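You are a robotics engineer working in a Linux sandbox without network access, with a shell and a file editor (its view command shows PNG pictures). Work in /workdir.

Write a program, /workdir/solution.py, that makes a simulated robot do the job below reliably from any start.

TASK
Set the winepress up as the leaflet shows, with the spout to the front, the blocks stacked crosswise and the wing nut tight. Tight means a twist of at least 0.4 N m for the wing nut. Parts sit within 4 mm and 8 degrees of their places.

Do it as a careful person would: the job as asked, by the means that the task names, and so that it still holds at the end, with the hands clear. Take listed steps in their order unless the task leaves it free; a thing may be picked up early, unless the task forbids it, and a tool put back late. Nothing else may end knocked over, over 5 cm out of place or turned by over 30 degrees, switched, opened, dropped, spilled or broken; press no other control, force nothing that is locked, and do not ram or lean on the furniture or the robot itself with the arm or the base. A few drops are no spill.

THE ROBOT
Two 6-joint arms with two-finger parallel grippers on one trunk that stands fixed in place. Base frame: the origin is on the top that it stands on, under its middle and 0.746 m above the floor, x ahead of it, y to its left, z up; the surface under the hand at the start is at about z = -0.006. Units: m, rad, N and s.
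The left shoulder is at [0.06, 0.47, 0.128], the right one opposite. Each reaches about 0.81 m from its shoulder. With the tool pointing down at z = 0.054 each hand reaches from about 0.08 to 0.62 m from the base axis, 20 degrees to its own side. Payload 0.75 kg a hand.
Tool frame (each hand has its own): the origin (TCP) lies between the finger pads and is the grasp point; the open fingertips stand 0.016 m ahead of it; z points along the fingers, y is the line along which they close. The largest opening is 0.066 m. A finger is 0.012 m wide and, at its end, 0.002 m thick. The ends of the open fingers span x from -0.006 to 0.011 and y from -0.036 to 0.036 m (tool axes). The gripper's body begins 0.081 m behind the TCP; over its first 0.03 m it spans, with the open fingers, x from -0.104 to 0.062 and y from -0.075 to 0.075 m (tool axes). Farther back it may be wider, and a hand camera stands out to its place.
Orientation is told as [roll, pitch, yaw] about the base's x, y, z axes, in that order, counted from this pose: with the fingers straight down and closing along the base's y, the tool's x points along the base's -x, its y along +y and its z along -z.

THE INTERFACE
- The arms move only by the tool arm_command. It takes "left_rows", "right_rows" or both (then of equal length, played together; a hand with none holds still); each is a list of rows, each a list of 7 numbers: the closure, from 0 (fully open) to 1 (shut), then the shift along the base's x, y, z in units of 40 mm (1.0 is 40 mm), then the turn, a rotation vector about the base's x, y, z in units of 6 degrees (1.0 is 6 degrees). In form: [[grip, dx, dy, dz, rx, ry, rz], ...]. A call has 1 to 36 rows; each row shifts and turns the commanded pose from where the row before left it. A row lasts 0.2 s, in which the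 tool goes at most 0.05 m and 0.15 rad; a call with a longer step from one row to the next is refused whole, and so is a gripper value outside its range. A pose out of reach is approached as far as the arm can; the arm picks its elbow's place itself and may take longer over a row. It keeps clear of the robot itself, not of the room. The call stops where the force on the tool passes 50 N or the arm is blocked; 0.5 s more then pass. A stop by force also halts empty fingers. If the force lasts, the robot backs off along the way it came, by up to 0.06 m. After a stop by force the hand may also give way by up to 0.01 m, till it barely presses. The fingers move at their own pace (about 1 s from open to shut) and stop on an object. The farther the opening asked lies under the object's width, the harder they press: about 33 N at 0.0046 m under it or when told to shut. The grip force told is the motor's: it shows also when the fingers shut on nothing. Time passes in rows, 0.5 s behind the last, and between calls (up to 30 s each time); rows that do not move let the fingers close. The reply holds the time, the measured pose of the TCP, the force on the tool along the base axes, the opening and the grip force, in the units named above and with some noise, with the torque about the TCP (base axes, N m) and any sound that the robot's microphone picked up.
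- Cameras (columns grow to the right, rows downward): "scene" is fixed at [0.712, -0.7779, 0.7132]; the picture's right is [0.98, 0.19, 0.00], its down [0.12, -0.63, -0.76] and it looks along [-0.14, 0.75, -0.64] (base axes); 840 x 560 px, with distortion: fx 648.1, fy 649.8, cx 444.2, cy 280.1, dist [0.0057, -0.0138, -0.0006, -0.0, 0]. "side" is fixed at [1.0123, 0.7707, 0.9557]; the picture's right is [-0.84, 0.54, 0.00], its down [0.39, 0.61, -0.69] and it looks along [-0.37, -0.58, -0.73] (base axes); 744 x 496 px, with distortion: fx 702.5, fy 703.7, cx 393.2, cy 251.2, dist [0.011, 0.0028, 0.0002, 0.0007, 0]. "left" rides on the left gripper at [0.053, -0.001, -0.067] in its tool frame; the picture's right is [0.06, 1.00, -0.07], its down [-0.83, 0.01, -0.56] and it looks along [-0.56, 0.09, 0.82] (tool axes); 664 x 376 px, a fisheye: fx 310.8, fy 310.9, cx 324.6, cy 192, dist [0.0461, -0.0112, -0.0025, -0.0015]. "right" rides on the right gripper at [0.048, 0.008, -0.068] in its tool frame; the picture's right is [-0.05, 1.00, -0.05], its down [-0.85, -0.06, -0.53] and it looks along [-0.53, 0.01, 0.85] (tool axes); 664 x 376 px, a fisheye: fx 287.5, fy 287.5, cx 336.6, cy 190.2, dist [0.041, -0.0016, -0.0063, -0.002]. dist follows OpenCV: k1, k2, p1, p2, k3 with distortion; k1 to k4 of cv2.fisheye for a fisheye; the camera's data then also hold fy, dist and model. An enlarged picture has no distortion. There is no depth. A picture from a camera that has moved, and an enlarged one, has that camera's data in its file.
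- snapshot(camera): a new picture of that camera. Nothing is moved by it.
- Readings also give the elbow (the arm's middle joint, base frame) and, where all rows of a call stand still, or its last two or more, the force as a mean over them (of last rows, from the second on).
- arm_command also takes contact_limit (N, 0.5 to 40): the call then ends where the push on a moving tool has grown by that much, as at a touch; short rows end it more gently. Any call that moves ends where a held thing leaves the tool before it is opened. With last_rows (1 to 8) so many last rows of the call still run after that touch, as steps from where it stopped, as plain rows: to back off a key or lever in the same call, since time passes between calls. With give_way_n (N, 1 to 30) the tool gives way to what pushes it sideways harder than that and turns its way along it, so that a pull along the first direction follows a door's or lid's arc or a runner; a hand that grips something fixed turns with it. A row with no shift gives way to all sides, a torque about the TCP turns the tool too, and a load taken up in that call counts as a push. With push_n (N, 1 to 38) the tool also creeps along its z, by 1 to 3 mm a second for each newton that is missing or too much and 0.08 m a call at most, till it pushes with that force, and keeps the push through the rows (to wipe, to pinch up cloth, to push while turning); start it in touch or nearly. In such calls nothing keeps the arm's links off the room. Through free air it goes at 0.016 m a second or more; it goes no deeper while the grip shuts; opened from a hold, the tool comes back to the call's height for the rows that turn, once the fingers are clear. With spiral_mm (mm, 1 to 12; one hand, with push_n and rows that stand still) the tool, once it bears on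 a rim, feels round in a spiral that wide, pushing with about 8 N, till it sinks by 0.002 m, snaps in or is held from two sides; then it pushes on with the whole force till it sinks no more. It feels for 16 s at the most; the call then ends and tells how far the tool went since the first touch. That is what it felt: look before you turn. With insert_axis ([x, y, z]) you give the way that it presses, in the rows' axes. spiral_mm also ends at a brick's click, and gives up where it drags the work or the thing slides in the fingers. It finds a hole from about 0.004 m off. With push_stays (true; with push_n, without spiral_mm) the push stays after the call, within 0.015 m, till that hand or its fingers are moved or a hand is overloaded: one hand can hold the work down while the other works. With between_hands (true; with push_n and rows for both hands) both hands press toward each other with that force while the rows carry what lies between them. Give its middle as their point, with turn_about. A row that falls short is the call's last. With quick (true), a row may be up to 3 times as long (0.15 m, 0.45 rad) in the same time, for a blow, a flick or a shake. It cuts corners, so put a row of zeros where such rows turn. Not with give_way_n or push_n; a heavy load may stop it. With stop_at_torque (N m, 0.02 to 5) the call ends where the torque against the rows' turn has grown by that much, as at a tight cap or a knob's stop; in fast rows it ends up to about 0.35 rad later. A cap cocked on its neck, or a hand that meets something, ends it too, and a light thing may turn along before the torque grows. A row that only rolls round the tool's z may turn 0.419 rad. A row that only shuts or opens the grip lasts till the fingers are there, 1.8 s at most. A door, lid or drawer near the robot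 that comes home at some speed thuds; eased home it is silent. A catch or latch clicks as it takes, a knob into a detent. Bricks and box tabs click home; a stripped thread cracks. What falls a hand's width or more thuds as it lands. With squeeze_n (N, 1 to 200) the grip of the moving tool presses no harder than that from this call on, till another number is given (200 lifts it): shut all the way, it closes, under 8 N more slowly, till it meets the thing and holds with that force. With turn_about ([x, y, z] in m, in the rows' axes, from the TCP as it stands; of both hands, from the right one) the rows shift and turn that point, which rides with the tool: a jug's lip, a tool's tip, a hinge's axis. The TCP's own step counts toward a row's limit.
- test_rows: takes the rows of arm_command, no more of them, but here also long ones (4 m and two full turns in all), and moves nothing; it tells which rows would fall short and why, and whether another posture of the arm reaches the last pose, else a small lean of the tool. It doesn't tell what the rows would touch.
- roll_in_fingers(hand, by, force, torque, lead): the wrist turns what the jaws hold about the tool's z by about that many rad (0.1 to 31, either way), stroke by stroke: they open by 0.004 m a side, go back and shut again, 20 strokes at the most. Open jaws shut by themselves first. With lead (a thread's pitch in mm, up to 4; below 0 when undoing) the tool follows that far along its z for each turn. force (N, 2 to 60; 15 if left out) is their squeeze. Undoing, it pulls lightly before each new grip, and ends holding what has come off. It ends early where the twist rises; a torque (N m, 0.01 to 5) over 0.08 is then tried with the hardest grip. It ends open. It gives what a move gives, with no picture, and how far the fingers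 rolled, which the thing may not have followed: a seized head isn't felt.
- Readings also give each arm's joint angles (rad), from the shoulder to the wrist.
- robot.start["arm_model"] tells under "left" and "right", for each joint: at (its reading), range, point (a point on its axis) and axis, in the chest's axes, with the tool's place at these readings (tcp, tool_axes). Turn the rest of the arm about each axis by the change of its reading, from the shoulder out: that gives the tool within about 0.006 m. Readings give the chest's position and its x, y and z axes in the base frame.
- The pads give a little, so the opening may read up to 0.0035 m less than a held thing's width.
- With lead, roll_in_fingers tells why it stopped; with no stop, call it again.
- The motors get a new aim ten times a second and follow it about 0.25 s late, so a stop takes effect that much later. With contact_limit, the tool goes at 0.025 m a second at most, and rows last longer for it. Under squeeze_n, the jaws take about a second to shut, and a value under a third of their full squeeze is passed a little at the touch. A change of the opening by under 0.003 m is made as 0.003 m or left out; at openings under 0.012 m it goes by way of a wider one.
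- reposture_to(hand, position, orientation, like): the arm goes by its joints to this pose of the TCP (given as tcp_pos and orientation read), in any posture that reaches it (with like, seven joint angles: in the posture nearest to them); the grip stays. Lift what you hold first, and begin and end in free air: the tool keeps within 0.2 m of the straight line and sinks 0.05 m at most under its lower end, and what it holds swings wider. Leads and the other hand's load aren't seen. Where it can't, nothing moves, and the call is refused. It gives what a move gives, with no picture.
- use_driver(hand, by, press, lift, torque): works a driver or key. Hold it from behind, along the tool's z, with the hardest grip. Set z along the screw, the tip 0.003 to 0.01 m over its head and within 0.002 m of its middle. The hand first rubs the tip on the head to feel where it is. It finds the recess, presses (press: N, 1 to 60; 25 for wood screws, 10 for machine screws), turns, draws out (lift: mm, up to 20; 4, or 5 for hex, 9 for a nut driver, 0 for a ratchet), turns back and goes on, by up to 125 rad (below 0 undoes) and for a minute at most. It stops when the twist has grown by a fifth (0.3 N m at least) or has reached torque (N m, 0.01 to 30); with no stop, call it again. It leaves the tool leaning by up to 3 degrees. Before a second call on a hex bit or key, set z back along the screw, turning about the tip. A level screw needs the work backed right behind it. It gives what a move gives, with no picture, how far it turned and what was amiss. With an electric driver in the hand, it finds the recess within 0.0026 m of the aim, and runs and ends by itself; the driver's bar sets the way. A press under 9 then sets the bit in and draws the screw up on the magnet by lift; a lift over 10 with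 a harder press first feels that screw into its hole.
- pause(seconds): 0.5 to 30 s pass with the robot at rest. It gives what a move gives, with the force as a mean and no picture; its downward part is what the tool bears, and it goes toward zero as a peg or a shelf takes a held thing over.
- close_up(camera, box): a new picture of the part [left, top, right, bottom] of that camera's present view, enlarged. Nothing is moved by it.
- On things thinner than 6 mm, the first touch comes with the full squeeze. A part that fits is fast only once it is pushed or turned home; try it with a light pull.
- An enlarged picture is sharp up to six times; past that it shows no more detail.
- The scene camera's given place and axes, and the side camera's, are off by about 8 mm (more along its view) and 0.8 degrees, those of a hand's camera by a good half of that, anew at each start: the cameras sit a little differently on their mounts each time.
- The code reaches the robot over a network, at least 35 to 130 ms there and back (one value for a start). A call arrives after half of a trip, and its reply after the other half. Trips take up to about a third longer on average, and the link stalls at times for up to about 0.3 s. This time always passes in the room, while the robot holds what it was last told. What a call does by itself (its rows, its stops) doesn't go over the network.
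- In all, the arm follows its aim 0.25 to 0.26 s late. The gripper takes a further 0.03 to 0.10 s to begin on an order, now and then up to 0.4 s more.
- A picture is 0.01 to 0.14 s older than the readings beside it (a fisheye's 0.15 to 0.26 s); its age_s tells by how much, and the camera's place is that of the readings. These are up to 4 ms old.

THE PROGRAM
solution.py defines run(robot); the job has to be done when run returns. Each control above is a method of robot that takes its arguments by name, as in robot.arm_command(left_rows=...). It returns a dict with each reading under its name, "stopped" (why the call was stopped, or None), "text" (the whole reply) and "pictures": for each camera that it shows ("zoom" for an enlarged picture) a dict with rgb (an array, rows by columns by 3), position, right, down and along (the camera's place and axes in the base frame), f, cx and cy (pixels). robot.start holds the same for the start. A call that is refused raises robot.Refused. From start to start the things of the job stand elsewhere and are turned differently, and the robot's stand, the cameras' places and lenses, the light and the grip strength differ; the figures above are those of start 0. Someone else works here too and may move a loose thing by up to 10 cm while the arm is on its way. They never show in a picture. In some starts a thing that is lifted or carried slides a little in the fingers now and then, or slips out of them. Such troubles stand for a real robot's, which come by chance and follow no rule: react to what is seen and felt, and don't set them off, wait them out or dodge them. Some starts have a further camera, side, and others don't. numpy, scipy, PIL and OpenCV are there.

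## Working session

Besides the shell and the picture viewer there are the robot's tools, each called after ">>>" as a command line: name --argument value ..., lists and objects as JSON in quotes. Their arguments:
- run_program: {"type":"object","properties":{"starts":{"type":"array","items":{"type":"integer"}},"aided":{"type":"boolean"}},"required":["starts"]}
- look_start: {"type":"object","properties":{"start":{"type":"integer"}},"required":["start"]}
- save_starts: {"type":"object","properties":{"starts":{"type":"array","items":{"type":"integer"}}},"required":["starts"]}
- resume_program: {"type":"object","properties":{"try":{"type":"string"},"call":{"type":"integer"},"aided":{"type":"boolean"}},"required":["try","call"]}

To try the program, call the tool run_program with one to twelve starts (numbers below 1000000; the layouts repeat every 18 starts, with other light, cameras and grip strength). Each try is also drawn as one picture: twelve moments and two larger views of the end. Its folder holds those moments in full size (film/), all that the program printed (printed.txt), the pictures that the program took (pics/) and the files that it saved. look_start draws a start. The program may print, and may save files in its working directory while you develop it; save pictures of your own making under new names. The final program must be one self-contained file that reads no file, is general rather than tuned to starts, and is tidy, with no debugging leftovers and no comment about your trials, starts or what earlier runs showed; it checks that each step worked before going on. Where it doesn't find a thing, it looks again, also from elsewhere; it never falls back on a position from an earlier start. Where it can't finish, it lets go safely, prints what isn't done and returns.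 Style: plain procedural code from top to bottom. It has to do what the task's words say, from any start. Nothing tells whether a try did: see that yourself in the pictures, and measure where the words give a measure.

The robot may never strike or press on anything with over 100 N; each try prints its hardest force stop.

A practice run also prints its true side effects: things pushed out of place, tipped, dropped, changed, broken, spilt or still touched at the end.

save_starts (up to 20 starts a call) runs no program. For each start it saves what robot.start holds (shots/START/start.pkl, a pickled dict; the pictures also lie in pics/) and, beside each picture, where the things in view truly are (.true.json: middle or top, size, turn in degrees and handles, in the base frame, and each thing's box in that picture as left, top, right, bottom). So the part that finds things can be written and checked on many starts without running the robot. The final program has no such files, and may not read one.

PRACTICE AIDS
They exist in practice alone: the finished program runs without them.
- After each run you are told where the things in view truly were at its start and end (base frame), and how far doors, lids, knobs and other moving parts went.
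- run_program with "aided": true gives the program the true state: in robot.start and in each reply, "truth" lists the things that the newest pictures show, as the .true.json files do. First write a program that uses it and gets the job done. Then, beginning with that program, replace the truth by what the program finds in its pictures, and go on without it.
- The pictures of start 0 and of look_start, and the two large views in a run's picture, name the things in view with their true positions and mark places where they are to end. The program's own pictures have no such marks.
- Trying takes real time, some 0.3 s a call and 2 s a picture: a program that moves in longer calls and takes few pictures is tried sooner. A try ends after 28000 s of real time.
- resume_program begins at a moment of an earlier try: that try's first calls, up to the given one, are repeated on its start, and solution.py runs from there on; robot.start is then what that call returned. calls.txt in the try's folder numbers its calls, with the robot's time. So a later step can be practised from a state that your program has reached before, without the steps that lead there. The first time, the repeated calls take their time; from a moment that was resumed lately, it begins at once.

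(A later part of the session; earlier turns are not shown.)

```bash
cd /workdir && cat dev/off.py dev/tools.py dev/plansim.py; cat dev/base.py dev/srv.py; cat dev/e5.py; ls runs runs/010* shots/0 shots/0/pics
```

```text
import os,sys,json,pickle,glob,time,types
os.system('python3 /workdir/build.py')
exec(compile(open('/workdir/dev/sol.py').read(),'/workdir/dev/sol.py','exec')); exec(compile(open('/workdir/dev/tools.py').read(),'/workdir/dev/tools.py','exec'))
np.set_printoptions(precision=2,suppress=True,linewidth=220)
def start_of(n):
    st=pickle.load(open(f'/workdir/shots/{n}/start.pkl','rb')); T=[]
    for f in glob.glob(f'/workdir/shots/{n}/pics/*.true.json'):
        for t in json.load(open(f))['things']:
            if not any(t['centre']==u['centre'] for u in T): T.append(t)
    begin(types.SimpleNamespace(start=st)); return (st,*true_poses(T))
def fmt(m): return ' '.join(f"{k.replace(' ','')}:{v:.2f}" for k,v in m.items())
TRUE={'winepress stand':('stand',[0,18,107.25]),'juice pan':('pan',[0,-13,14]),'pulp basket':('basket',[0,0,37.3]),'half moon board':('moon',[24.5,0,15]),'press block':('block',[0,0,10]),'pressure plate':('plate',[0,0,11.5]),'wing nut':('nut',[0,0,17]),'winepress work board':('board',[0,0,-5.75]),'winepress leaflet':('leaflet',[0,0,132.5])}
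def true_poses(things,s=None):
    out={}; cnt={}
    if s is None: s=[t for t in things if t['name']=='winepress stand'][0]['size'][2]/.2145
    for t in things:
        if t['name'] in TRUE:
            k,mid=TRUE[t['name']]; cnt[k]=cnt.get(k,0)+1; n=f'{k} {cnt[k]}' if k in('moon','block') else k
            out[n]=(frame(t['centre'])@about(Z,t['yaw']*DEG)@frame(-np.array(mid)/1e3*(1 if k in('board','leaflet') else s)),t['tilt'])
    return out,s
def overlay(view,names=None,k=1):
    im=cv2.resize(view['rgb'][...,::-1].copy(),None,fx=k,fy=k,interpolation=cv2.INTER_CUBIC)
    P,_,w,o=visible_edges(view,names or known()+fingers('left')+fingers('right'))
    for p,a in zip((project(view,P)+.5)*k-.5,w): cv2.circle(im,(int(p[0]*16),int(p[1]*16)),10,(0,255,0) if a==1 else (255,200,0),-1,cv2.LINE_AA,4)
    return im
def sheet(ims,cols,path='/workdir/tmp/a.png',w=520):
    ims=[cv2.resize(i,(w,int(i.shape[0]*w/i.shape[1])),interpolation=cv2.INTER_AREA) for i in ims]; rows=[]
    for i in range(0,len(ims),cols):
        h=max(a.shape[0] for a in ims[i:i+cols]); r=np.zeros((h,w*cols,3),np.uint8)
        for j,a in enumerate(ims[i:i+cols]): r[:a.shape[0],j*w:j*w+w]=a
        rows.append(r)
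    cv2.imwrite(path,np.vstack(rows))
exec(open('dev/off.py').read())
def sim(n,shift=(0,0),yaw=0,verbose=True):
    st,T,s=start_of(n); state['belief']['size'][0]=s
    for k,(p,t) in T.items(): assume(k,p,[.001]*6)
    state['belief']['stand']=nudged(place('stand'),np.array([*shift,0,0,0,yaw]))
    out=[]; t0=time.time()
    for step in ('pan','basket','moon','lower','upper','plate','nut'):
        slots=places(step); what='block' if step in('lower','upper') else step
        for it in range(8):
            if not slots: break
            names=[k for k in PARTS if kind(k)==what and k not in state['stack']]; goals=sum(slots,[])
            P=[(*plan(k,goals,0),k) for k in names]
            if min(p[0] for p in P)>3.5: P=[(*plan(k,goals,3),k) for k in names]
            c,h,g,to,goal,k=min(P,key=lambda p:p[0])
            if h is None: out.append(f'{step}:FAIL'); goal=goals[0]
            else: out.append(f"{step[:2]}{'' if goal is not None else '~'}{h[0].upper()}{c:.1f}/{np.degrees(np.arccos(-g[2,2])*-np.sign(g[2,0])):.0f}")
            if goal is None: state['belief'][k]=to
            else: state['belief'][k]=place('stand')@goal; state['stack'].append(k); slots=[sl for sl in slots if not any(x is goal for x in sl)]
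    print(n,'r %.2f %.2f'%tuple(norm((place('stand')[:3,3]-SHOULDER[h])[:2]) for h in HANDS),*out,'%.0fs'%(time.time()-t0),flush=True)
if __name__=='__main__':
    for n in sys.argv[1:]: sim(int(n))
import time, pickle
import numpy as np, cv2
from scipy.spatial.transform import Rotation as Rot
DOWN=np.diag([-1.,1,-1])
SH={'left':np.array([.06,.47,.128]),'right':np.array([.06,-.47,.128])}
def rv(v): return Rot.from_rotvec(np.asarray(v,float)).as_matrix()
def lg(R): return Rot.from_matrix(R).as_rotvec()
def tool(az,tilt,flip=False):
    R=rv([0,0,np.radians(az)])@rv([0,-np.radians(tilt),0])@DOWN
    return R@rv([0,0,np.pi]) if flip else R
def pose(r,h):
    return np.array(r[h+'_tcp_pos']), Rot.from_euler('xyz',r[h+'_orientation']).as_matrix()@DOWN
S={}
def init(robot):
    S.update(robot=robot,r=robot.start,n=0,log=[],t=time.time())
    for h in SH: S[h]=pose(robot.start,h); S[h+'g']=0. if robot.start[h+'_grasp_force']<3 else 1.
    for h in SH:
        if S[h+'g']==0: S[h+'g']=float(np.clip(1-robot.start[h+'_finger_gap']/.066,0,1))
def rows(h,rr,**kw):
    r=S['robot'].arm_command(**{h+'_rows':[[float(x) for x in a] for a in rr]},**kw); S['r']=r
    if r['stopped']: print('STOPPED',r['stopped'])
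    return r
def go(h,p=None,R=None,g=None,v=.03,w=.12,still=0,**kw):
    p0,R0=S[h]; p=p0 if p is None else np.array(p,float); R=R0 if R is None else R
    if g is not None: S[h+'g']=g
    d=p-p0; a=lg(R@R0.T); n=int(max(1,np.ceil(np.linalg.norm(d)/v),np.ceil(np.linalg.norm(a)/w)))
    rr=[[S[h+'g'],*(d/n/.04),*(a/n/np.radians(6))]]*n+[[S[h+'g'],0,0,0,0,0,0]]*still
    for i in range(0,len(rr),36):
        r=rows(h,rr[i:i+36],**kw)
        if r['stopped']: S[h]=pose(r,h); return r
    S[h]=(p,R); return r
def show(tag,h):
    r=S['r']; p,R=pose(r,h)
    print(f"{tag:10s} t{r['time']:6.1f} p",np.round(p*1e3,1),'err',np.round((p-S[h][0])*1e3,1),np.round(np.degrees(lg(R@S[h][1].T)),1),'F',r[h+'_ft_force'],r[h+'_torque'],'gap',r[h+'_finger_gap'],r[h+'_grasp_force'],r.get('sound',''))
def shot(cam,box=None,tag=''):
    rb=S['robot']
    r=rb.snapshot(camera=cam) if box is None else rb.close_up(camera=cam,box=[int(round(b)) for b in box])
    p=dict(list(r['pictures'].values())[0]); S['n']+=1
    name=f"s{S['n']:03d}_{cam}_{tag}"
    cv2.imwrite(name+'.png',p['rgb'][...,::-1])
    pickle.dump(dict(cam={k:v for k,v in p.items() if k!='rgb'},name=cam,box=box,truth=r.get('truth'),r={k:v for k,v in S['r'].items() if k not in('pictures','truth','text')}),open(name+'.pkl','wb'))
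    if r.get('truth'): S['truth']=r['truth']
    return p
def proj(c,P):
    Q=(np.atleast_2d(P)-c['position'])@np.array([c['right'],c['down'],c['along']]).T
    if c.get('model')=='fisheye':
        rr=np.hypot(Q[:,0],Q[:,1]); th=np.arctan2(rr,Q[:,2]); k=c['dist']; t2=th*th
        s=th*(1+t2*(k[0]+t2*(k[1]+t2*(k[2]+t2*k[3]))))/np.maximum(rr,1e-9); xy=Q[:,:2]*s[:,None]
    else:
        xy=Q[:,:2]/Q[:,2:]
        if 'dist' in c:
            k=c['dist']; r2=(xy**2).sum(1,keepdims=True); xy=xy*(1+r2*(k[0]+r2*(k[1]+r2*k[4])))
    return xy*[c['f'],c.get('fy',c['f'])]+[c['cx'],c['cy']]
def zoom_fixed(cam,P,rad,tag=''):
    c=S['cams'][cam]; u=proj(c,np.array(P))[0]; k=max(rad*c['f']/np.linalg.norm(np.array(P)-c['position']),20)
    H,W=c['rgb'].shape[:2]
    b=[max(0,u[0]-k),max(0,u[1]-k),min(W,u[0]+k),min(H,u[1]+k)]
    if b[2]-b[0]<15 or b[3]-b[1]<15: return
    return shot(cam,b,tag)
UP=np.hypot(.3,.05955); BEND=np.arctan2(.05955,.3); FORE=.3; HAND=.19974
CT=np.array([[0,0,1.],[0,1,0],[-1,0,0]])
SG={'right':np.ones(6),'left':np.array([-1,1,1,-1,1,-1.])}
LO=np.array([-3.054,-1.815,.035,-3.054,-1.832,-3.054]); HI=np.array([3.054,1.2217,3.1067,3.054,2.199,3.054])
def Rx(a): return rv([a,0,0])
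def Ry(a): return rv([0,a,0])
def Rz(a): return rv([0,0,a])
def fk(h,q):
    A=Rz(q[0]); e=SH[h]+A@[UP*np.sin(q[1]+BEND),0,UP*np.cos(q[1]+BEND)]
    F=A@Ry(q[1]+q[2]-np.pi/2); w=e+FORE*F[:,0]
    R=F@Rx(q[3])@Ry(q[4])@Rx(q[5])@CT
    return w+HAND*R[:,2],R
def ik(h,p,R,near=None):
    w=p-HAND*R[:,2]-SH[h]; q0=np.arctan2(w[1],w[0]); r=np.hypot(w[0],w[1]); d=np.hypot(r,w[2])
    if d>UP+FORE: return None
    el=np.arctan2(w[2],r); a=np.arccos((UP**2+d*d-FORE**2)/(2*UP*d)); b=np.arccos((FORE**2+d*d-UP**2)/(2*FORE*d))
    q1=np.pi/2-el-a-BEND; q2=np.pi/2-(el-b)-q1
    M=(Rz(q0)@Ry(q1+q2-np.pi/2)).T@R@CT.T
    q4=np.arccos(np.clip(M[0,0],-1,1)); q3=np.arctan2(M[1,0],-M[2,0]); q5=np.arctan2(M[0,1],M[0,2])
    q=np.array([q0,q1,q2,q3,q4,q5])
    if near is not None:
        o=q+[0,0,0,np.pi,-2*q4,np.pi]; o=(o+np.pi)%(2*np.pi)-np.pi
        if np.abs(o-near).sum()<np.abs(q-near).sum(): q=o
    return q
def joints(r,h): return np.delete(r[h+'_joint angles'],2)*SG[h]
def goj(h,p,R,g=None):
    qa=ik(h,*S[h],joints(S['r'],h)); qb=ik(h,np.array(p,float),R)
    if qb is None or (qb<LO).any() or (qb>HI).any() or qb[4]>1.9: print('no reach',p,qb); return False
    if g is not None: S[h+'g']=g
    n=int(np.ceil(max(np.abs(qb-qa)[:3].sum()/.06,np.abs(qb-qa).sum()/.14)))+1
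    rr=[];pp,RR=S[h]
    for i in range(1,n+1):
        a,B=fk(h,qa+(qb-qa)*i/n); rr.append([S[h+'g'],*((a-pp)/.04),*(lg(B@RR.T)/np.radians(6))]); pp,RR=a,B
    rr+=[[S[h+'g'],0,0,0,0,0,0]]*3
    for i in range(0,len(rr),36):
        r=rows(h,rr[i:i+36])
        if r['stopped']: S[h]=pose(r,h); return False
    S[h]=(pp,RR); return True
def mount(h):
    c=S['cams'][h]; p,R=pose(S['robot'].start,h)
    return R.T@(c['position']-p),R.T@np.array([c['right'],c['down'],c['along']]).T
def handcam(h):
    c=dict(S['cams'][h]); t,M=mount(h); p,R=pose(S['r'],h); c['position']=p+R@t; c['right'],c['down'],c['along']=(R@M).T
    return c
def things(name): return [t for t in S['truth'] if t['name']==name]
def view(h,P,az,tilt,flip,dist,tag,k=110,up=.4):
    R=tool(az,tilt,flip); t,M=mount(h)
    d=R@M@np.array([0,-np.sin(up),np.cos(up)])
    p=np.array(P)-d*dist-R@t
    if not goj(h,p,R): return
    u=proj(handcam(h),np.array(P))[0]
    shot(h,[u[0]-k,max(0,u[1]-k*.55),u[0]+k,u[1]+k*.55],tag)
    shot(h,None,'kin')
def jac(h,q):
    p,R=fk(h,q); J=np.zeros((6,6))
    for j in range(6):
        a,B=fk(h,q+1e-6*np.eye(6)[j]); J[:,j]=np.r_[a-p,lg(B@R.T)]/1e-6
    return J
def tau(r,h):
    F=np.array(r.get(h+'_mean force',r[h+'_ft_force'])); R=pose(r,h)[1]
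    return -jac(h,joints(r,h)).T@np.r_[F,r[h+'_torque']+np.cross(-HAND*R[:,2],F)]
np.set_printoptions(precision=2,suppress=True,linewidth=200)
OFF={'right':np.array([0.0165,0.0009,-0.0038,-0.0569,0.0227,-0.0117,0.003,0.004,-0.0011]),'left':np.array([0.0016,0.0053,-0.0123,0.0043,-0.0222,0.0055,-0.0102,0.0002,0.0014])}
PLAY=np.array([.002,.017,.006,.002,.003,.003]); SL={h:np.zeros(6) for h in SH}; LOG=[]
def qnow(h): return ik(h,*pose(S['r'],h),joints(S['r'],h))
def true(h):
    p,R=fk(h,qnow(h)+OFF[h][:6]); return p+OFF[h][6:],R
def tik(h,p,R,near=None):
    q=ik(h,np.array(p)-OFF[h][6:],R,near); return None if q is None else q-OFF[h][:6]
def play(h,Q,still=0,**kw):
    q0=qnow(h); u0=q0+SL[h]; e=SL[h].copy(); ref=q0.copy(); U=[u0]
    for q in Q:
        m=np.abs(q-ref)>.0015; e=np.where(m,np.sign(q-ref)*PLAY,e); ref=np.where(m,q,ref); U.append(q+e)
    F=[fk(h,u) for u in U]
    rr=[[S[h+'g'],*((b[0]-a[0])/.04),*(lg(b[1]@a[1].T)/np.radians(6))] for a,b in zip(F,F[1:])]+[[S[h+'g'],0,0,0,0,0,0]]*still
    for i in range(0,len(rr),36):
        r=rows(h,rr[i:i+36],**kw)
        if r['stopped']: SL[h]=np.zeros(6); return False
    raw=U[-1]-qnow(h); SL[h]=np.clip(raw,-PLAY,PLAY); LOG.append((h,u0,U[-1],q0,qnow(h),Q[-1],tau(r,h))); return True
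def line(h,p,R=None,v=.02,w=.08,**kw):
    p0,R0=true(h); R=R0 if R is None else R; d=np.array(p)-p0; a=lg(R@R0.T); n=int(max(1,np.ceil(np.linalg.norm(d)/v),np.ceil(np.linalg.norm(a)/w)))
    Q=[];q=qnow(h)
    for i in range(1,n+1): q=tik(h,p0+d*i/n,rv(a*i/n)@R0,q); Q.append(q)
    return play(h,Q,**kw)
def swing(h,p,R):
    qa=qnow(h); qb=tik(h,p,R); assert (qb>LO).all() and (qb<HI).all(),qb
    n=int(np.ceil(max(np.abs(qb-qa)[:3].sum()/.05,np.abs(qb-qa).sum()/.11)))+1
    return play(h,[qa+(qb-qa)*i/n for i in range(1,n+1)])
def reach(h,p,R=None,n=3,tol=.0012,**kw):
    R=true(h)[1] if R is None else R; out=[]
    for i in range(n):
        if not line(h,p,R,**kw): break
        out.append(np.round((true(h)[0]-p)*1e3,1))
        if np.abs(out[-1]).max()<tol*1e3: break
    S.setdefault('errs',[]).append(out)
def grip(h,g,**kw):
    S[h+'g']=g; r=rows(h,[[g,0,0,0,0,0,0]]*3,**kw); return r[h+'_finger_gap']
def see(name,P,rad=.16,tag='',i=0,cams=('scene','side')):
    for c in cams: zoom_fixed(c,P,rad,tag)
    t=min(things(name),key=lambda t:np.linalg.norm(np.array(t['centre'])-P)); print(tag,name,t['centre'],t['yaw'],'tilt',t['tilt']); return t
def bearing(h,p): return np.degrees(np.arctan2(p[1]-SH[h][1],p[0]-SH[h][0]))
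Z=np.array([0,0,1.])
def fingers():
    for h,sg in (('right',-1),('left',1)):
        swing(h,[.42,sg*.4,.24],tool(0,0))
        for g in (0,.5,.8):
            print(grip(h,g)); grip(h,g); shot(h,[150,60,510,370],'fing'); shot(h,None,'fingf')
        grip(h,0)
    for i in range(4): S['robot'].pause(seconds=30)
def run(robot):
    init(robot); S['cams']=robot.start['pictures']; S['truth']=robot.start['truth']; s=.929; print('wall',time.time())
    if things('winepress stand')[0]['centre'][0]!=.538: fingers(); print('wall',time.time()); return
    t=things('winepress stand')[0]; c=np.array(t['centre'])-Rz(np.radians(t['yaw']))@[0,.018*s,.10725*s]; tip=c+Z*.2145*s
    h='right'; swing(h,[.4,-.3,.2],tool(0,0)); n=np.array(things('wing nut')[0]['centre']); R=tool(-15,48); p=n-Z*.003-R@[.002,0,.009]
    grip(h,.1); swing(h,p+Z*.09,R); reach(h,p+Z*.04,R); reach(h,p+Z*.01,R,v=.01); reach(h,p,R,v=.01); shot(h,None,'nut'); print('gap',grip(h,1)); line(h,p+Z*.06,R)
    def held(P,tag):
        t=see('wing nut',P,.07,tag,cams=('side',)); a,B=true(h); return B.T@(np.array(t['centre'])-Z*.017*s-a)
    o=held(n+Z*.06,'up'); R=tool(45,48); swing(h,tip+[0,-.1,.03]-R@o,R); R=tool(80,48); reach(h,tip+Z*.012-R@o,R); o=held(tip,'over'); shot(h,None,'over')
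    for dz in (.006,0,-.004,-.008):
        reach(h,tip+Z*dz-R@o,R,v=.003,n=2,still=2); print(dz,(true(h)[0]+true(h)[1]@o-tip)*1e3,tau(S['r'],h)); held(tip,'down')
    dz=(true(h)[0]+true(h)[1]@o-tip)[2]
    for az in (60,40,20,5):
        R=tool(az,48); line(h,tip+Z*(dz-.002)-R@o,R,w=.05,still=2); print(az,(true(h)[0]+true(h)[1]@o-tip)*1e3,tau(S['r'],h),S['r'].get('sound')); held(tip,'turn')
    shot(h,None,'on'); grip(h,.25); held(tip,'free'); line(h,true(h)[0]-R[:,2]*.02+[-.03,-.02,.02]); grip(h,1)
    R=tool(43,48); t=see('wing nut',tip,.07,'free',cams=('side',)); a0=t['yaw']+70; z=t['centre'][2]+.009
    at=lambda a,z: np.r_[tip[:2],z]+Rz(np.radians(a))@[.034,0,0]-R@[.004,0,.016]
    reach(h,at(a0,z+.03),R); reach(h,at(a0,z),R,v=.01)
    for k in range(4):
        play(h,[tik(h,at(a0-a-180*k,z-.003*(a+180*k)/360),R) for a in range(10,181,10)]); print((true(h)[0]-at(a0-180*k-180,z-.0015*(k+1)))*1e3,tau(S['r'],h)); see('wing nut',tip,.07,'crank',cams=('side',))
    print(S['r']['text']); print('wall',time.time())
runs:
002_start0
004_start0
005_start0
006_start36
007_start18
008_start18
009_start1
009_start18
009_start2
009_start3
010_start1
010_start18

runs/010_start1:
L.pkl
calls.txt
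film
film.png
pics
printed.txt
solution.py

runs/010_start18:
L.pkl
calls.txt
film
film.png
pics
printed.txt
solution.py

shots/0:
pics
start.pkl

shots/0/pics:
000_left.json
000_left.png
000_left.true.json
000_right.json
000_right.png
000_right.true.json
000_scene.json
000_scene.png
000_scene.true.json
000_side.json
000_side.png
000_side.true.json
```

```bash
cd /workdir && cat shots/0/pics/000_scene.true.json | head -c 4000; echo; cat dev/e4.py
```

```text
{"time_s": 0.0, "things": [{"name": "winepress stand", "centre": [0.538, -0.009, 0.104], "size": [0.166, 0.146, 0.199], "yaw": 5.0, "tilt": 0, "foot_top_z": [0.005, 0.204], "box": [370, 207, 474, 337]}, {"name": "juice pan", "centre": [0.444, -0.222, 0.018], "size": [0.145, 0.169, 0.026], "yaw": 35.0, "tilt": 0, "foot_top_z": [0.005, 0.031], "box": [270, 344, 376, 447]}, {"name": "pulp basket", "centre": [0.449, 0.2, 0.04], "size": [0.141, 0.099, 0.069], "yaw": -92.0, "tilt": 0, "foot_top_z": [0.005, 0.075], "box": [373, 175, 428, 241]}, {"name": "half moon board", "centre": [0.401, -0.367, 0.019], "size": [0.044, 0.089, 0.028], "yaw": 171.0, "tilt": 0, "foot_top_z": [0.005, 0.033], "box": [235, 450, 291, 521]}, {"name": "half moon board", "centre": [0.49, -0.36, 0.019], "size": [0.044, 0.089, 0.028], "yaw": 34.0, "tilt": 0, "foot_top_z": [0.005, 0.033], "box": [302, 456, 347, 529]}, {"name": "press block", "centre": [0.582, 0.139, 0.014], "size": [0.082, 0.019, 0.019], "yaw": 179.0, "tilt": 0, "foot_top_z": [0.005, 0.024], "box": [443, 239, 490, 259]}, {"name": "press block", "centre": [0.57, 0.207, 0.014], "size": [0.082, 0.019, 0.019], "yaw": -11.0, "tilt": 0, "foot_top_z": [0.005, 0.024], "box": [444, 215, 489, 237]}, {"name": "press block", "centre": [0.596, 0.249, 0.014], "size": [0.082, 0.019, 0.019], "yaw":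 -4.0, "tilt": 0, "foot_top_z": [0.005, 0.024], "box": [461, 206, 506, 225]}, {"name": "press block", "centre": [0.591, 0.343, 0.014], "size": [0.082, 0.019, 0.019], "yaw": 160.0, "tilt": 0, "foot_top_z": [0.005, 0.024], "box": [467, 178, 507, 200]}, {"name": "pressure plate", "centre": [0.563, 0.424, 0.012], "size": [0.074, 0.074, 0.021], "yaw": 142.0, "tilt": 13, "foot_top_z": [-0.009, 0.034], "box": [461, 161, 496, 178]}, {"name": "wing nut", "centre": [0.608, -0.147, 0.021], "size": [0.084, 0.028, 0.032], "yaw": -43.0, "tilt": 0, "foot_top_z": [0.005, 0.037], "box": [434, 342, 474, 387]}, {"name": "yellow t-shirt", "centre": [0.456, 0.736, 0.026], "corners": [[0.555, 0.682, -0.002], [0.412, 0.855, 0.002], [0.358, 0.784, -0.005], [0.523, 0.634, -0.003]], "top_z": 0.105, "own_corners": [[0.535, 0.738, -0.005], [0.462, 0.732, -0.005], [0.41, 0.836, -0.005], [0.508, 0.657, -0.005]], "lies_open": 0.21, "neck": [0.373, 0.761, -0.001], "box": [418, 63, 494, 128]}, {"name": "winepress leaflet", "centre": [0.221, 0.088, 0.126], "size": [0.42, 0.193, 0.265], "yaw": 84.0, "tilt": 0, "foot_top_z": [-0.006, 0.259], "box": [116, 62, 358, 343]}, {"name": "winepress work board", "centre": [0.508, -0.005, -0.001], "size": [0.831, 0.304, 0.011], "yaw": 88.0, "tilt": 0, "foot_top_z": [-0.006, 0.005], "box": [193, 165, 532, 570]}]}
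def trial(h,name,p,R,g,tag,back=.05):
    c=np.array(things(name)[0]['centre'])
    grip(h,g); swing(h,p+Z*.09,R); reach(h,p+Z*.04,R); reach(h,p,R,v=.01); shot(h,None,tag)
    print(tag,'gap',grip(h,1),S['r'][h+'_grasp_force']); see(name,c,tag=tag+'0',cams=('scene',))
    reach(h,p+Z*.06,R,v=.01,still=3); print('tau',tau(S['r'],h),'gap',S['r'][h+'_finger_gap']); see(name,c+Z*.06,tag=tag+'1'); shot(h,None,tag)
    S['robot'].pause(seconds=15); see(name,c+Z*.06,tag=tag+'2',cams=('scene',))
    line(h,p+Z*.002,R,v=.006); grip(h,g); line(h,p+Z*.06,R,v=.01,still=3); print('tau free',tau(S['r'],h)); line(h,p+Z*.1,R); see(name,c,tag=tag+'3',cams=('scene',))
def run(robot):
    init(robot); S['cams']=robot.start['pictures']; S['truth']=robot.start['truth']; s=.929
    def pan():
        shot('scene',None,'all'); t=things('juice pan')[0]; return np.array(t['centre'])-Rz(np.radians(t['yaw']))@[0,-.013*s,.014*s]
    h='right'; swing(h,[.4,-.3,.2],tool(0,0))
    for tilt,flip,tag in ((0,False,'rimv'),(40,False,'rimt')):
        c=pan(); az=bearing(h,c)-20; R=tool(az,tilt,flip); p=c+Rz(np.radians(az))@[0,.076*s,0]+Z*(.009+.006*np.sin(np.radians(tilt)))-.016*R[:,2]
        trial(h,'juice pan',p,R,.55,tag)
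    c=pan(); R=tool(bearing(h,c),45); trial(h,'juice pan',c+Z*.016-R@[.002,0,.009],R,.3,'tube')
    swing(h,[.4,-.4,.2],tool(0,0))
    h='left'; swing(h,[.4,.35,.22],tool(0,0))
    def basket():
        shot('scene',None,'all'); t=things('pulp basket')[0]; return np.array(t['centre'])-Z*.0375*s,t['yaw']
    c,y=basket(); R=tool(y,45); trial(h,'pulp basket',c+Rz(np.radians(y))@[-.064*s,0,.063*s]-R@[.002,0,.008],R,.4,'handle')
    c,y=basket(); az=-50; R=tool(az,45); trial(h,'pulp basket',c+Rz(np.radians(az))@[0,.052*s,.0563*s+.009]-R@[0,0,.016],R,.6,'wall')
    swing(h,[.4,.4,.22],tool(0,0))
    h='right'; shot('scene',None,'all'); t=things('winepress stand')[0]; c=np.array(t['centre'])-Rz(np.radians(t['yaw']))@[0,.018*s,.10725*s]
    R=tool(60,45); d=Rz(np.radians(95))@[1,0,0]; grip(h,1); p=c+Z*.033*s-R@[0,0,.016]-d*.07
    swing(h,p+Z*.08,R); reach(h,p,R)
    for i in range(6): line(h,p+d*.006*(i+1),R,v=.003,still=3); print('push',(true(h)[0]-p)@d*1e3,tau(S['r'],h)); see('winepress stand',c+Z*.1,cams=('scene',),tag='push')
    line(h,p,R); line(h,p+Z*.1,R)
    pickle.dump((LOG,S['errs']),open('log.pkl','wb'))
```

View /workdir/start0/pics/000_scene.png

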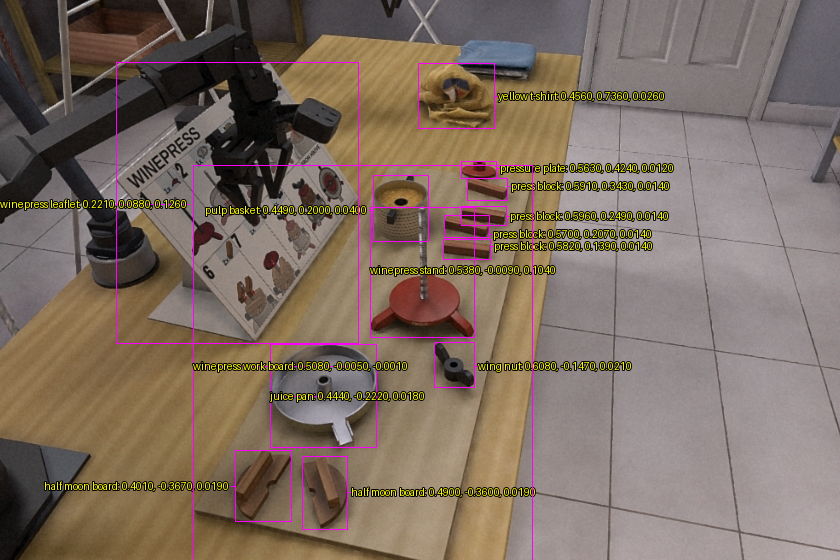

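```bash
cd /workdir && df -h . | tail -1; cat dev/e6.py; tail -5 runs/010_start1/calls.txt | cut -c1-300; ls runs/009_start18/pics | head -8; tail -30 runs/009_start18/printed.txt | cut -c1-200; python3 -c "
import pickle
L=pickle.load(open('runs/010_start1/L.pkl','rb')); print(len(L)); print(str(L[5])[:1500])"
```

```text
/dev/vda        252G  1.9G   80G   3% /
def run(robot):
    init(robot); h='right'; L=[]
    def do(tag,rr):
        r=rows(h,[[0,*a] for a in rr]); L.append((tag,rr,{k:v for k,v in r.items() if k.startswith(h) or k=='time'}))
    swing(h,[.42,-.45,.24],tool(0,0)); swing(h,[.7,-.47,.2],tool(0,45)); z=[0]*6
    do('0',[z]*3)
    for k in range(2): do('tiny',[[0,.004,0,0,0,0]]*36)
    for k in range(2): do('tiny',[[0,-.024,0,0,0,0]]*6)
    for ax in range(3):
        for k in range(3):
            for sg in (-1,1):
                a=list(z); a[ax]=sg*.4; do('big%d'%ax,[a]*3); do('rest',[z]*3)
    for ax in range(3):
        for sg in (-1,1):
            for k in range(10 if ax<2 else 16):
                a=list(z); a[ax]=sg*(.02 if ax<2 else .06); do('small%d'%ax,[a,z,z])
    pickle.dump(L,open('L.pkl','wb'))
111 158.8 s arm_command
112 160.0 s arm_command
113 161.2 s arm_command
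114 162.4 s arm_command
115 163.6 s arm_command
000_left.json
000_left.png
000_right.json
000_right.png
000_scene.json
000_scene.png
000_side.json
000_side.png
free wing nut [0.54, -0.026, 0.204] -4.0 tilt 0
[ 0.61 -2.43  9.38] [ 0.76 -3.28  1.53 -0.04 -0.41 -0.04]
crank wing nut [0.54, -0.026, 0.204] -123.0 tilt 0
[-6.59  2.9   5.12] [-0.76  2.47 -1.33  0.04  0.36  0.03]
crank wing nut [0.54, -0.026, 0.203] 65.0 tilt 0
[ 6.57 -4.7   3.99] [ 0.89 -2.83  1.89 -0.05 -0.43 -0.05]
crank wing nut [0.54, -0.026, 0.202] -118.0 tilt 0
[-8.06  5.15 -2.7 ] [-0.96  2.91 -1.02  0.02  0.19 -0.01]
crank wing nut [0.54, -0.026, 0.201] 67.0 tilt 0
time: 81.2
left_tcp_pos: [0.3153, 0.7316, 0.2641]
left_orientation: [-0.024, 0.025, 0.0]
left_ft_force: [0.4, 0.7, 0.8]
left_torque: [0.08, 0.02, 0.02]
left_finger_gap: 0.0659
left_grasp_force: 0.0
left_joint angles: [-0.798, 0.054, 0.0, 1.386, -0.002, 1.738, -0.798]
left_elbow: [0.1131, 0.5241, 0.4239]
right_tcp_pos: [0.5395, -0.0003, 0.2214]
right_orientation: [0.098, -0.855, 0.668]
right_ft_force: [-18.3, -15.0, -4.9]
right_torque: [0.12, -0.15, -0.04]
right_finger_gap: 0.0
right_grasp_force: 21.6
right_joint angles: [0.768, 0.607, 0.0, 0.927, 0.033, 0.75, 0.04]
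right_elbow: [0.2178, -0.3171, 0.3399]
right joints allow a turn about the tool's z of: [2.967, -2.967]
chest position: [0.0, -0.0002, 0.1281]
chest axes: [[1.0, 0.0, 0.0], [0.0, 1.0, 0.0], [0.0, 0.0, 1.0]]
wall 1799052933.7951224
113
('big0', [[-0.4, 0, 0, 0, 0, 0], [-0.4, 0, 0, 0, 0, 0], [-0.4, 0, 0, 0, 0, 0]], {'time': 34.1, 'right_tcp_pos': [0.656, -0.4771, 0.1742], 'right_orientation': [0.091, -0.77, -0.086], 'right_ft_force': [19.4, 1.0, 0.6], 'right_torque': [-0.04, 0.38, 0.0], 'right_finger_gap': 0.0661, 'right_grasp_force': 0.1, 'right_joint angles': [-0.03, 0.372, 0.0, 1.429, 0.096, 0.571, -0.04], 'right_elbow': [0.2239, -0.4751, 0.386], "right joints allow a turn about the tool's z of": [2.967, -2.967]})
```

```bash
cd /workdir && cat > tmp/t.py <<'E'
exec(open('dev/off.py').read())
st,T,s=start_of(1)
L=pickle.load(open('runs/010_start1/L.pkl','rb'))
print(L[6][2].keys())
for tag,rr,r in L[:14]+L[41:75]:
    state['reply']={**st,**r}
    print(tag,np.array(r['right_tcp_pos'])*1e3,motor_torques('right'),r['right_ft_force'],[v for k,v in r.items() if 'mean' in k])
E
python3 tmp/t.py
```

```text
dict_keys(['time', 'right_tcp_pos', 'right_orientation', 'right_ft_force', 'right_mean force', 'right_torque', 'right_finger_gap', 'right_grasp_force', 'right_joint angles', 'right_elbow', "right joints allow a turn about the tool's z of"])
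0 [ 699.3 -479.7  192.5] [-0.1   2.14 -1.62  0.01 -0.41  0.  ] [-18.1, 0.7, -2.3] [[-18.11, 1.36, -2.23]]
tiny [ 700.3 -475.5  193.1] [ 0.63  1.8  -0.2  -0.06 -0.37 -0.03] [-7.5, -1.2, 1.3] []
tiny [ 700.6 -469.   193.3] [ 0.35  1.45  1.2  -0.05 -0.38 -0.03] [3.2, -0.8, 5.0] []
tiny [ 700.5 -470.5  193.4] [-0.68  1.31  0.23  0.09 -0.19  0.07] [-3.2, 1.4, 1.7] []
tiny [ 700.6 -476.5  193.3] [-0.08  1.49  0.17  0.06 -0.02  0.04] [-4.7, 0.3, 1.1] []
big0 [ 656.  -477.1  174.2] [-0.71 -3.76  1.13  0.05 -0.38  0.02] [19.4, 1.0, 0.6] []
rest [ 654.8 -477.4  174.1] [-0.29 -3.64  1.09  0.05 -0.38  0.03] [18.7, 0.0, 0.6] [[19.38, 0.0, 1.12]]
big0 [ 698.6 -478.5  193.2] [ 0.22  1.69 -1.74 -0.08  0.31 -0.04] [-18.7, 0.1, -4.9] []
rest [ 699.1 -478.3  193.5] [ 0.29  1.76 -1.73 -0.08  0.35 -0.05] [-19.1, 0.0, -5.0] [[-19.96, 0.48, -4.84]]
big0 [ 656.1 -477.6  175.4] [-0.38 -3.32  1.31  0.05 -0.36  0.  ] [18.9, 0.3, 1.4] []
rest [ 655.5 -477.6  175.2] [-0.36 -3.73  1.33  0.07 -0.4   0.05] [20.4, 0.1, 1.2] [[20.11, 0.1, 1.0]]
big0 [ 698.5 -478.9  194.2] [ 0.25  1.81 -1.63 -0.04  0.34 -0.03] [-18.6, 0.1, -4.7] []
rest [ 699.4 -479.2  194.5] [ 0.3   1.93 -1.62 -0.07  0.35 -0.05] [-19.1, 0.0, -4.7] [[-19.73, -0.03, -4.39]]
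big0 [ 656.  -477.7  176.1] [-0.2  -3.34  1.23  0.06 -0.33  0.05] [18.4, -0.2, 1.1] []
small0 [ 700.7 -479.7  170. ] [ 0.14 -2.79 -1.92 -0.05  0.33 -0.02] [-2.7, -0.2, -7.2] [[-2.09, 0.02, -7.45]]
small0 [ 700.7 -479.8  170. ] [ 0.1  -3.78 -0.38 -0.06  0.07 -0.03] [12.1, -0.6, -3.2] [[11.7, -1.05, -3.08]]
small0 [ 700.7 -479.8  170. ] [ 0.88 -3.72 -0.35 -0.08  0.04 -0.07] [12.1, -2.1, -3.0] [[11.89, -1.04, -2.65]]
small0 [ 700.4 -480.   170.1] [ 0.96 -4.02  1.07 -0.06 -0.21 -0.03] [23.2, -2.7, 1.0] [[23.11, -1.5, 0.74]]
small0 [ 699.2 -479.9  170.8] [ 0.33 -3.69  1.11 -0.04 -0.31 -0.03] [22.4, -1.4, 1.6] [[23.28, -2.04, 1.48]]
small0 [ 699.2 -479.9  170.8] [ 0.65 -4.57  0.84 -0.06 -0.33 -0.01] [24.1, -2.2, 0.5] [[23.08, -1.87, 1.37]]
small0 [ 697.6 -479.9  170.7] [ 0.02 -4.48  0.99 -0.   -0.37  0.  ] [24.7, -0.9, 1.0] [[23.34, -1.59, 1.92]]
small0 [ 697.2 -479.9  170.7] [ 0.58 -4.34  1.01  0.02 -0.4   0.02] [24.3, -2.0, 1.2] [[23.53, -1.14, 1.26]]
small0 [ 695.8 -480.   170.6] [ 0.47 -3.85  1.27 -0.06 -0.37 -0.03] [23.8, -1.8, 1.9] [[22.81, -1.68, 1.49]]
small0 [ 695.5 -480.   170.9] [ 0.51 -3.71  1.27  0.02 -0.37  0.01] [23.2, -1.8, 2.0] [[23.06, -1.29, 1.54]]
small0 [ 695.5 -480.   170.9] [-0.36 -3.6   0.    0.05 -0.13  0.05] [14.1, 0.2, -1.7] [[15.55, -0.7, -1.36]]
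small0 [ 695.5 -480.   170.9] [ 0.12 -3.67 -0.    0.01 -0.11  0.  ] [14.3, -0.7, -1.8] [[13.56, -0.73, -2.11]]
small0 [ 695.5 -480.   170.9] [-0.02 -2.47 -0.6   0.05 -0.19  0.04] [6.1, -0.2, -2.3] [[7.29, -0.48, -2.99]]
small0 [ 696.2 -479.8  172.3] [-0.03 -2.18 -1.66 -0.02  0.12  0.  ] [-2.6, 0.1, -5.6] [[-3.03, -0.64, -6.11]]
small0 [ 697.5 -479.8  175.2] [ 0.88 -1.71 -1.88 -0.05  0.38 -0.03] [-6.6, -1.5, -6.7] [[-5.23, -0.62, -6.3]]
small0 [ 698.1 -479.8  177.4] [ 0.57 -1.62 -2.01 -0.06  0.38 -0.02] [-7.8, -0.9, -7.0] [[-7.48, -0.74, -6.3]]
small0 [ 698.6 -479.8  179.3] [ 0.16 -0.95 -1.85 -0.05  0.35 -0.03] [-9.3, 0.0, -6.2] [[-8.97, -0.37, -6.2]]
small0 [ 699.3 -479.9  180.3] [ 0.32 -0.3  -1.56 -0.04  0.33 -0.02] [-9.9, -0.3, -5.1] [[-9.89, -0.38, -5.73]]
small0 [ 699.3 -479.9  180.3] [ 0.21 -0.91 -1.83 -0.05  0.33 -0.03] [-9.3, -0.1, -6.1] [[-9.98, -0.25, -5.8]]
small0 [ 700.4 -480.   183.8] [ 0.    0.61 -1.52 -0.05  0.35 -0.04] [-13.3, 0.5, -4.7] [[-12.81, 0.06, -5.41]]
small1 [ 700.4 -480.   183.8] [ 0.2   0.63 -1.54 -0.03  0.33 -0.03] [-13.5, 0.1, -4.7] [[-13.44, -0.08, -5.07]]
small1 [ 700.4 -480.   183.8] [-0.05  0.73 -1.36  0.02  0.36  0.03] [-12.8, 0.5, -4.3] [[-12.48, 0.39, -5.67]]
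small1 [ 700.8 -479.8  186. ] [-0.59  0.34 -1.75  0.08  0.32  0.05] [-13.7, 1.7, -5.4] [[-13.54, 0.74, -5.31]]
small1 [ 700.9 -479.6  186.5] [-0.36  1.11 -1.36  0.07  0.37  0.03] [-14.3, 1.3, -4.2] [[-14.44, 1.37, -4.95]]
small1 [ 701.  -480.6  186.8] [-0.69  0.93 -1.07  0.11  0.26  0.05] [-11.4, 1.9, -3.2] [[-11.86, 1.67, -4.13]]
small1 [ 701.  -481.6  186.5] [-0.77  0.31 -1.56  0.04  0.24  0.03] [-12.1, 2.0, -4.7] [[-11.48, 1.37, -4.24]]
small1 [ 700.8 -482.4  186.7] [-0.69  0.76 -1.49  0.05  0.3   0.02] [-13.6, 2.0, -4.5] [[-12.54, 1.51, -4.45]]
small1 [ 701.1 -482.8  186.6] [-0.62  1.1  -1.27  0.08  0.3   0.06] [-13.5, 1.8, -3.8] [[-12.76, 1.33, -4.45]]
small1 [ 700.7 -483.5  186.6] [-0.19  1.45 -1.03  0.08  0.37  0.05] [-13.5, 1.0, -3.2] [[-13.62, 1.84, -4.84]]
small1 [ 700.7 -484.3  186.5] [-1.02  0.11 -1.26  0.04  0.02  0.  ] [-8.7, 2.5, -3.3] [[-10.89, 1.78, -3.31]]
small1 [ 700.8 -484.3  186.9] [-0.03  0.52 -1.88  0.    0.35 -0.01] [-15.4, 0.8, -5.8] [[-14.51, 0.91, -4.9]]
small1 [ 700.7 -484.4  186.9] [-0.05  0.35 -0.57 -0.06 -0.01 -0.04] [-5.1, 0.3, -1.3] [[-4.57, -0.47, -0.34]]
small1 [ 700.7 -484.4  186.9] [ 0.31  0.66 -0.38 -0.06  0.03 -0.04] [-5.2, -0.4, -0.8] [[-5.27, -0.41, -1.39]]
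small1 [ 700.7 -484.7  186.9] [ 0.23  0.49 -0.88 -0.08  0.1  -0.06] [-8.0, -0.1, -2.4] [[-7.61, -0.43, -1.89]]
```

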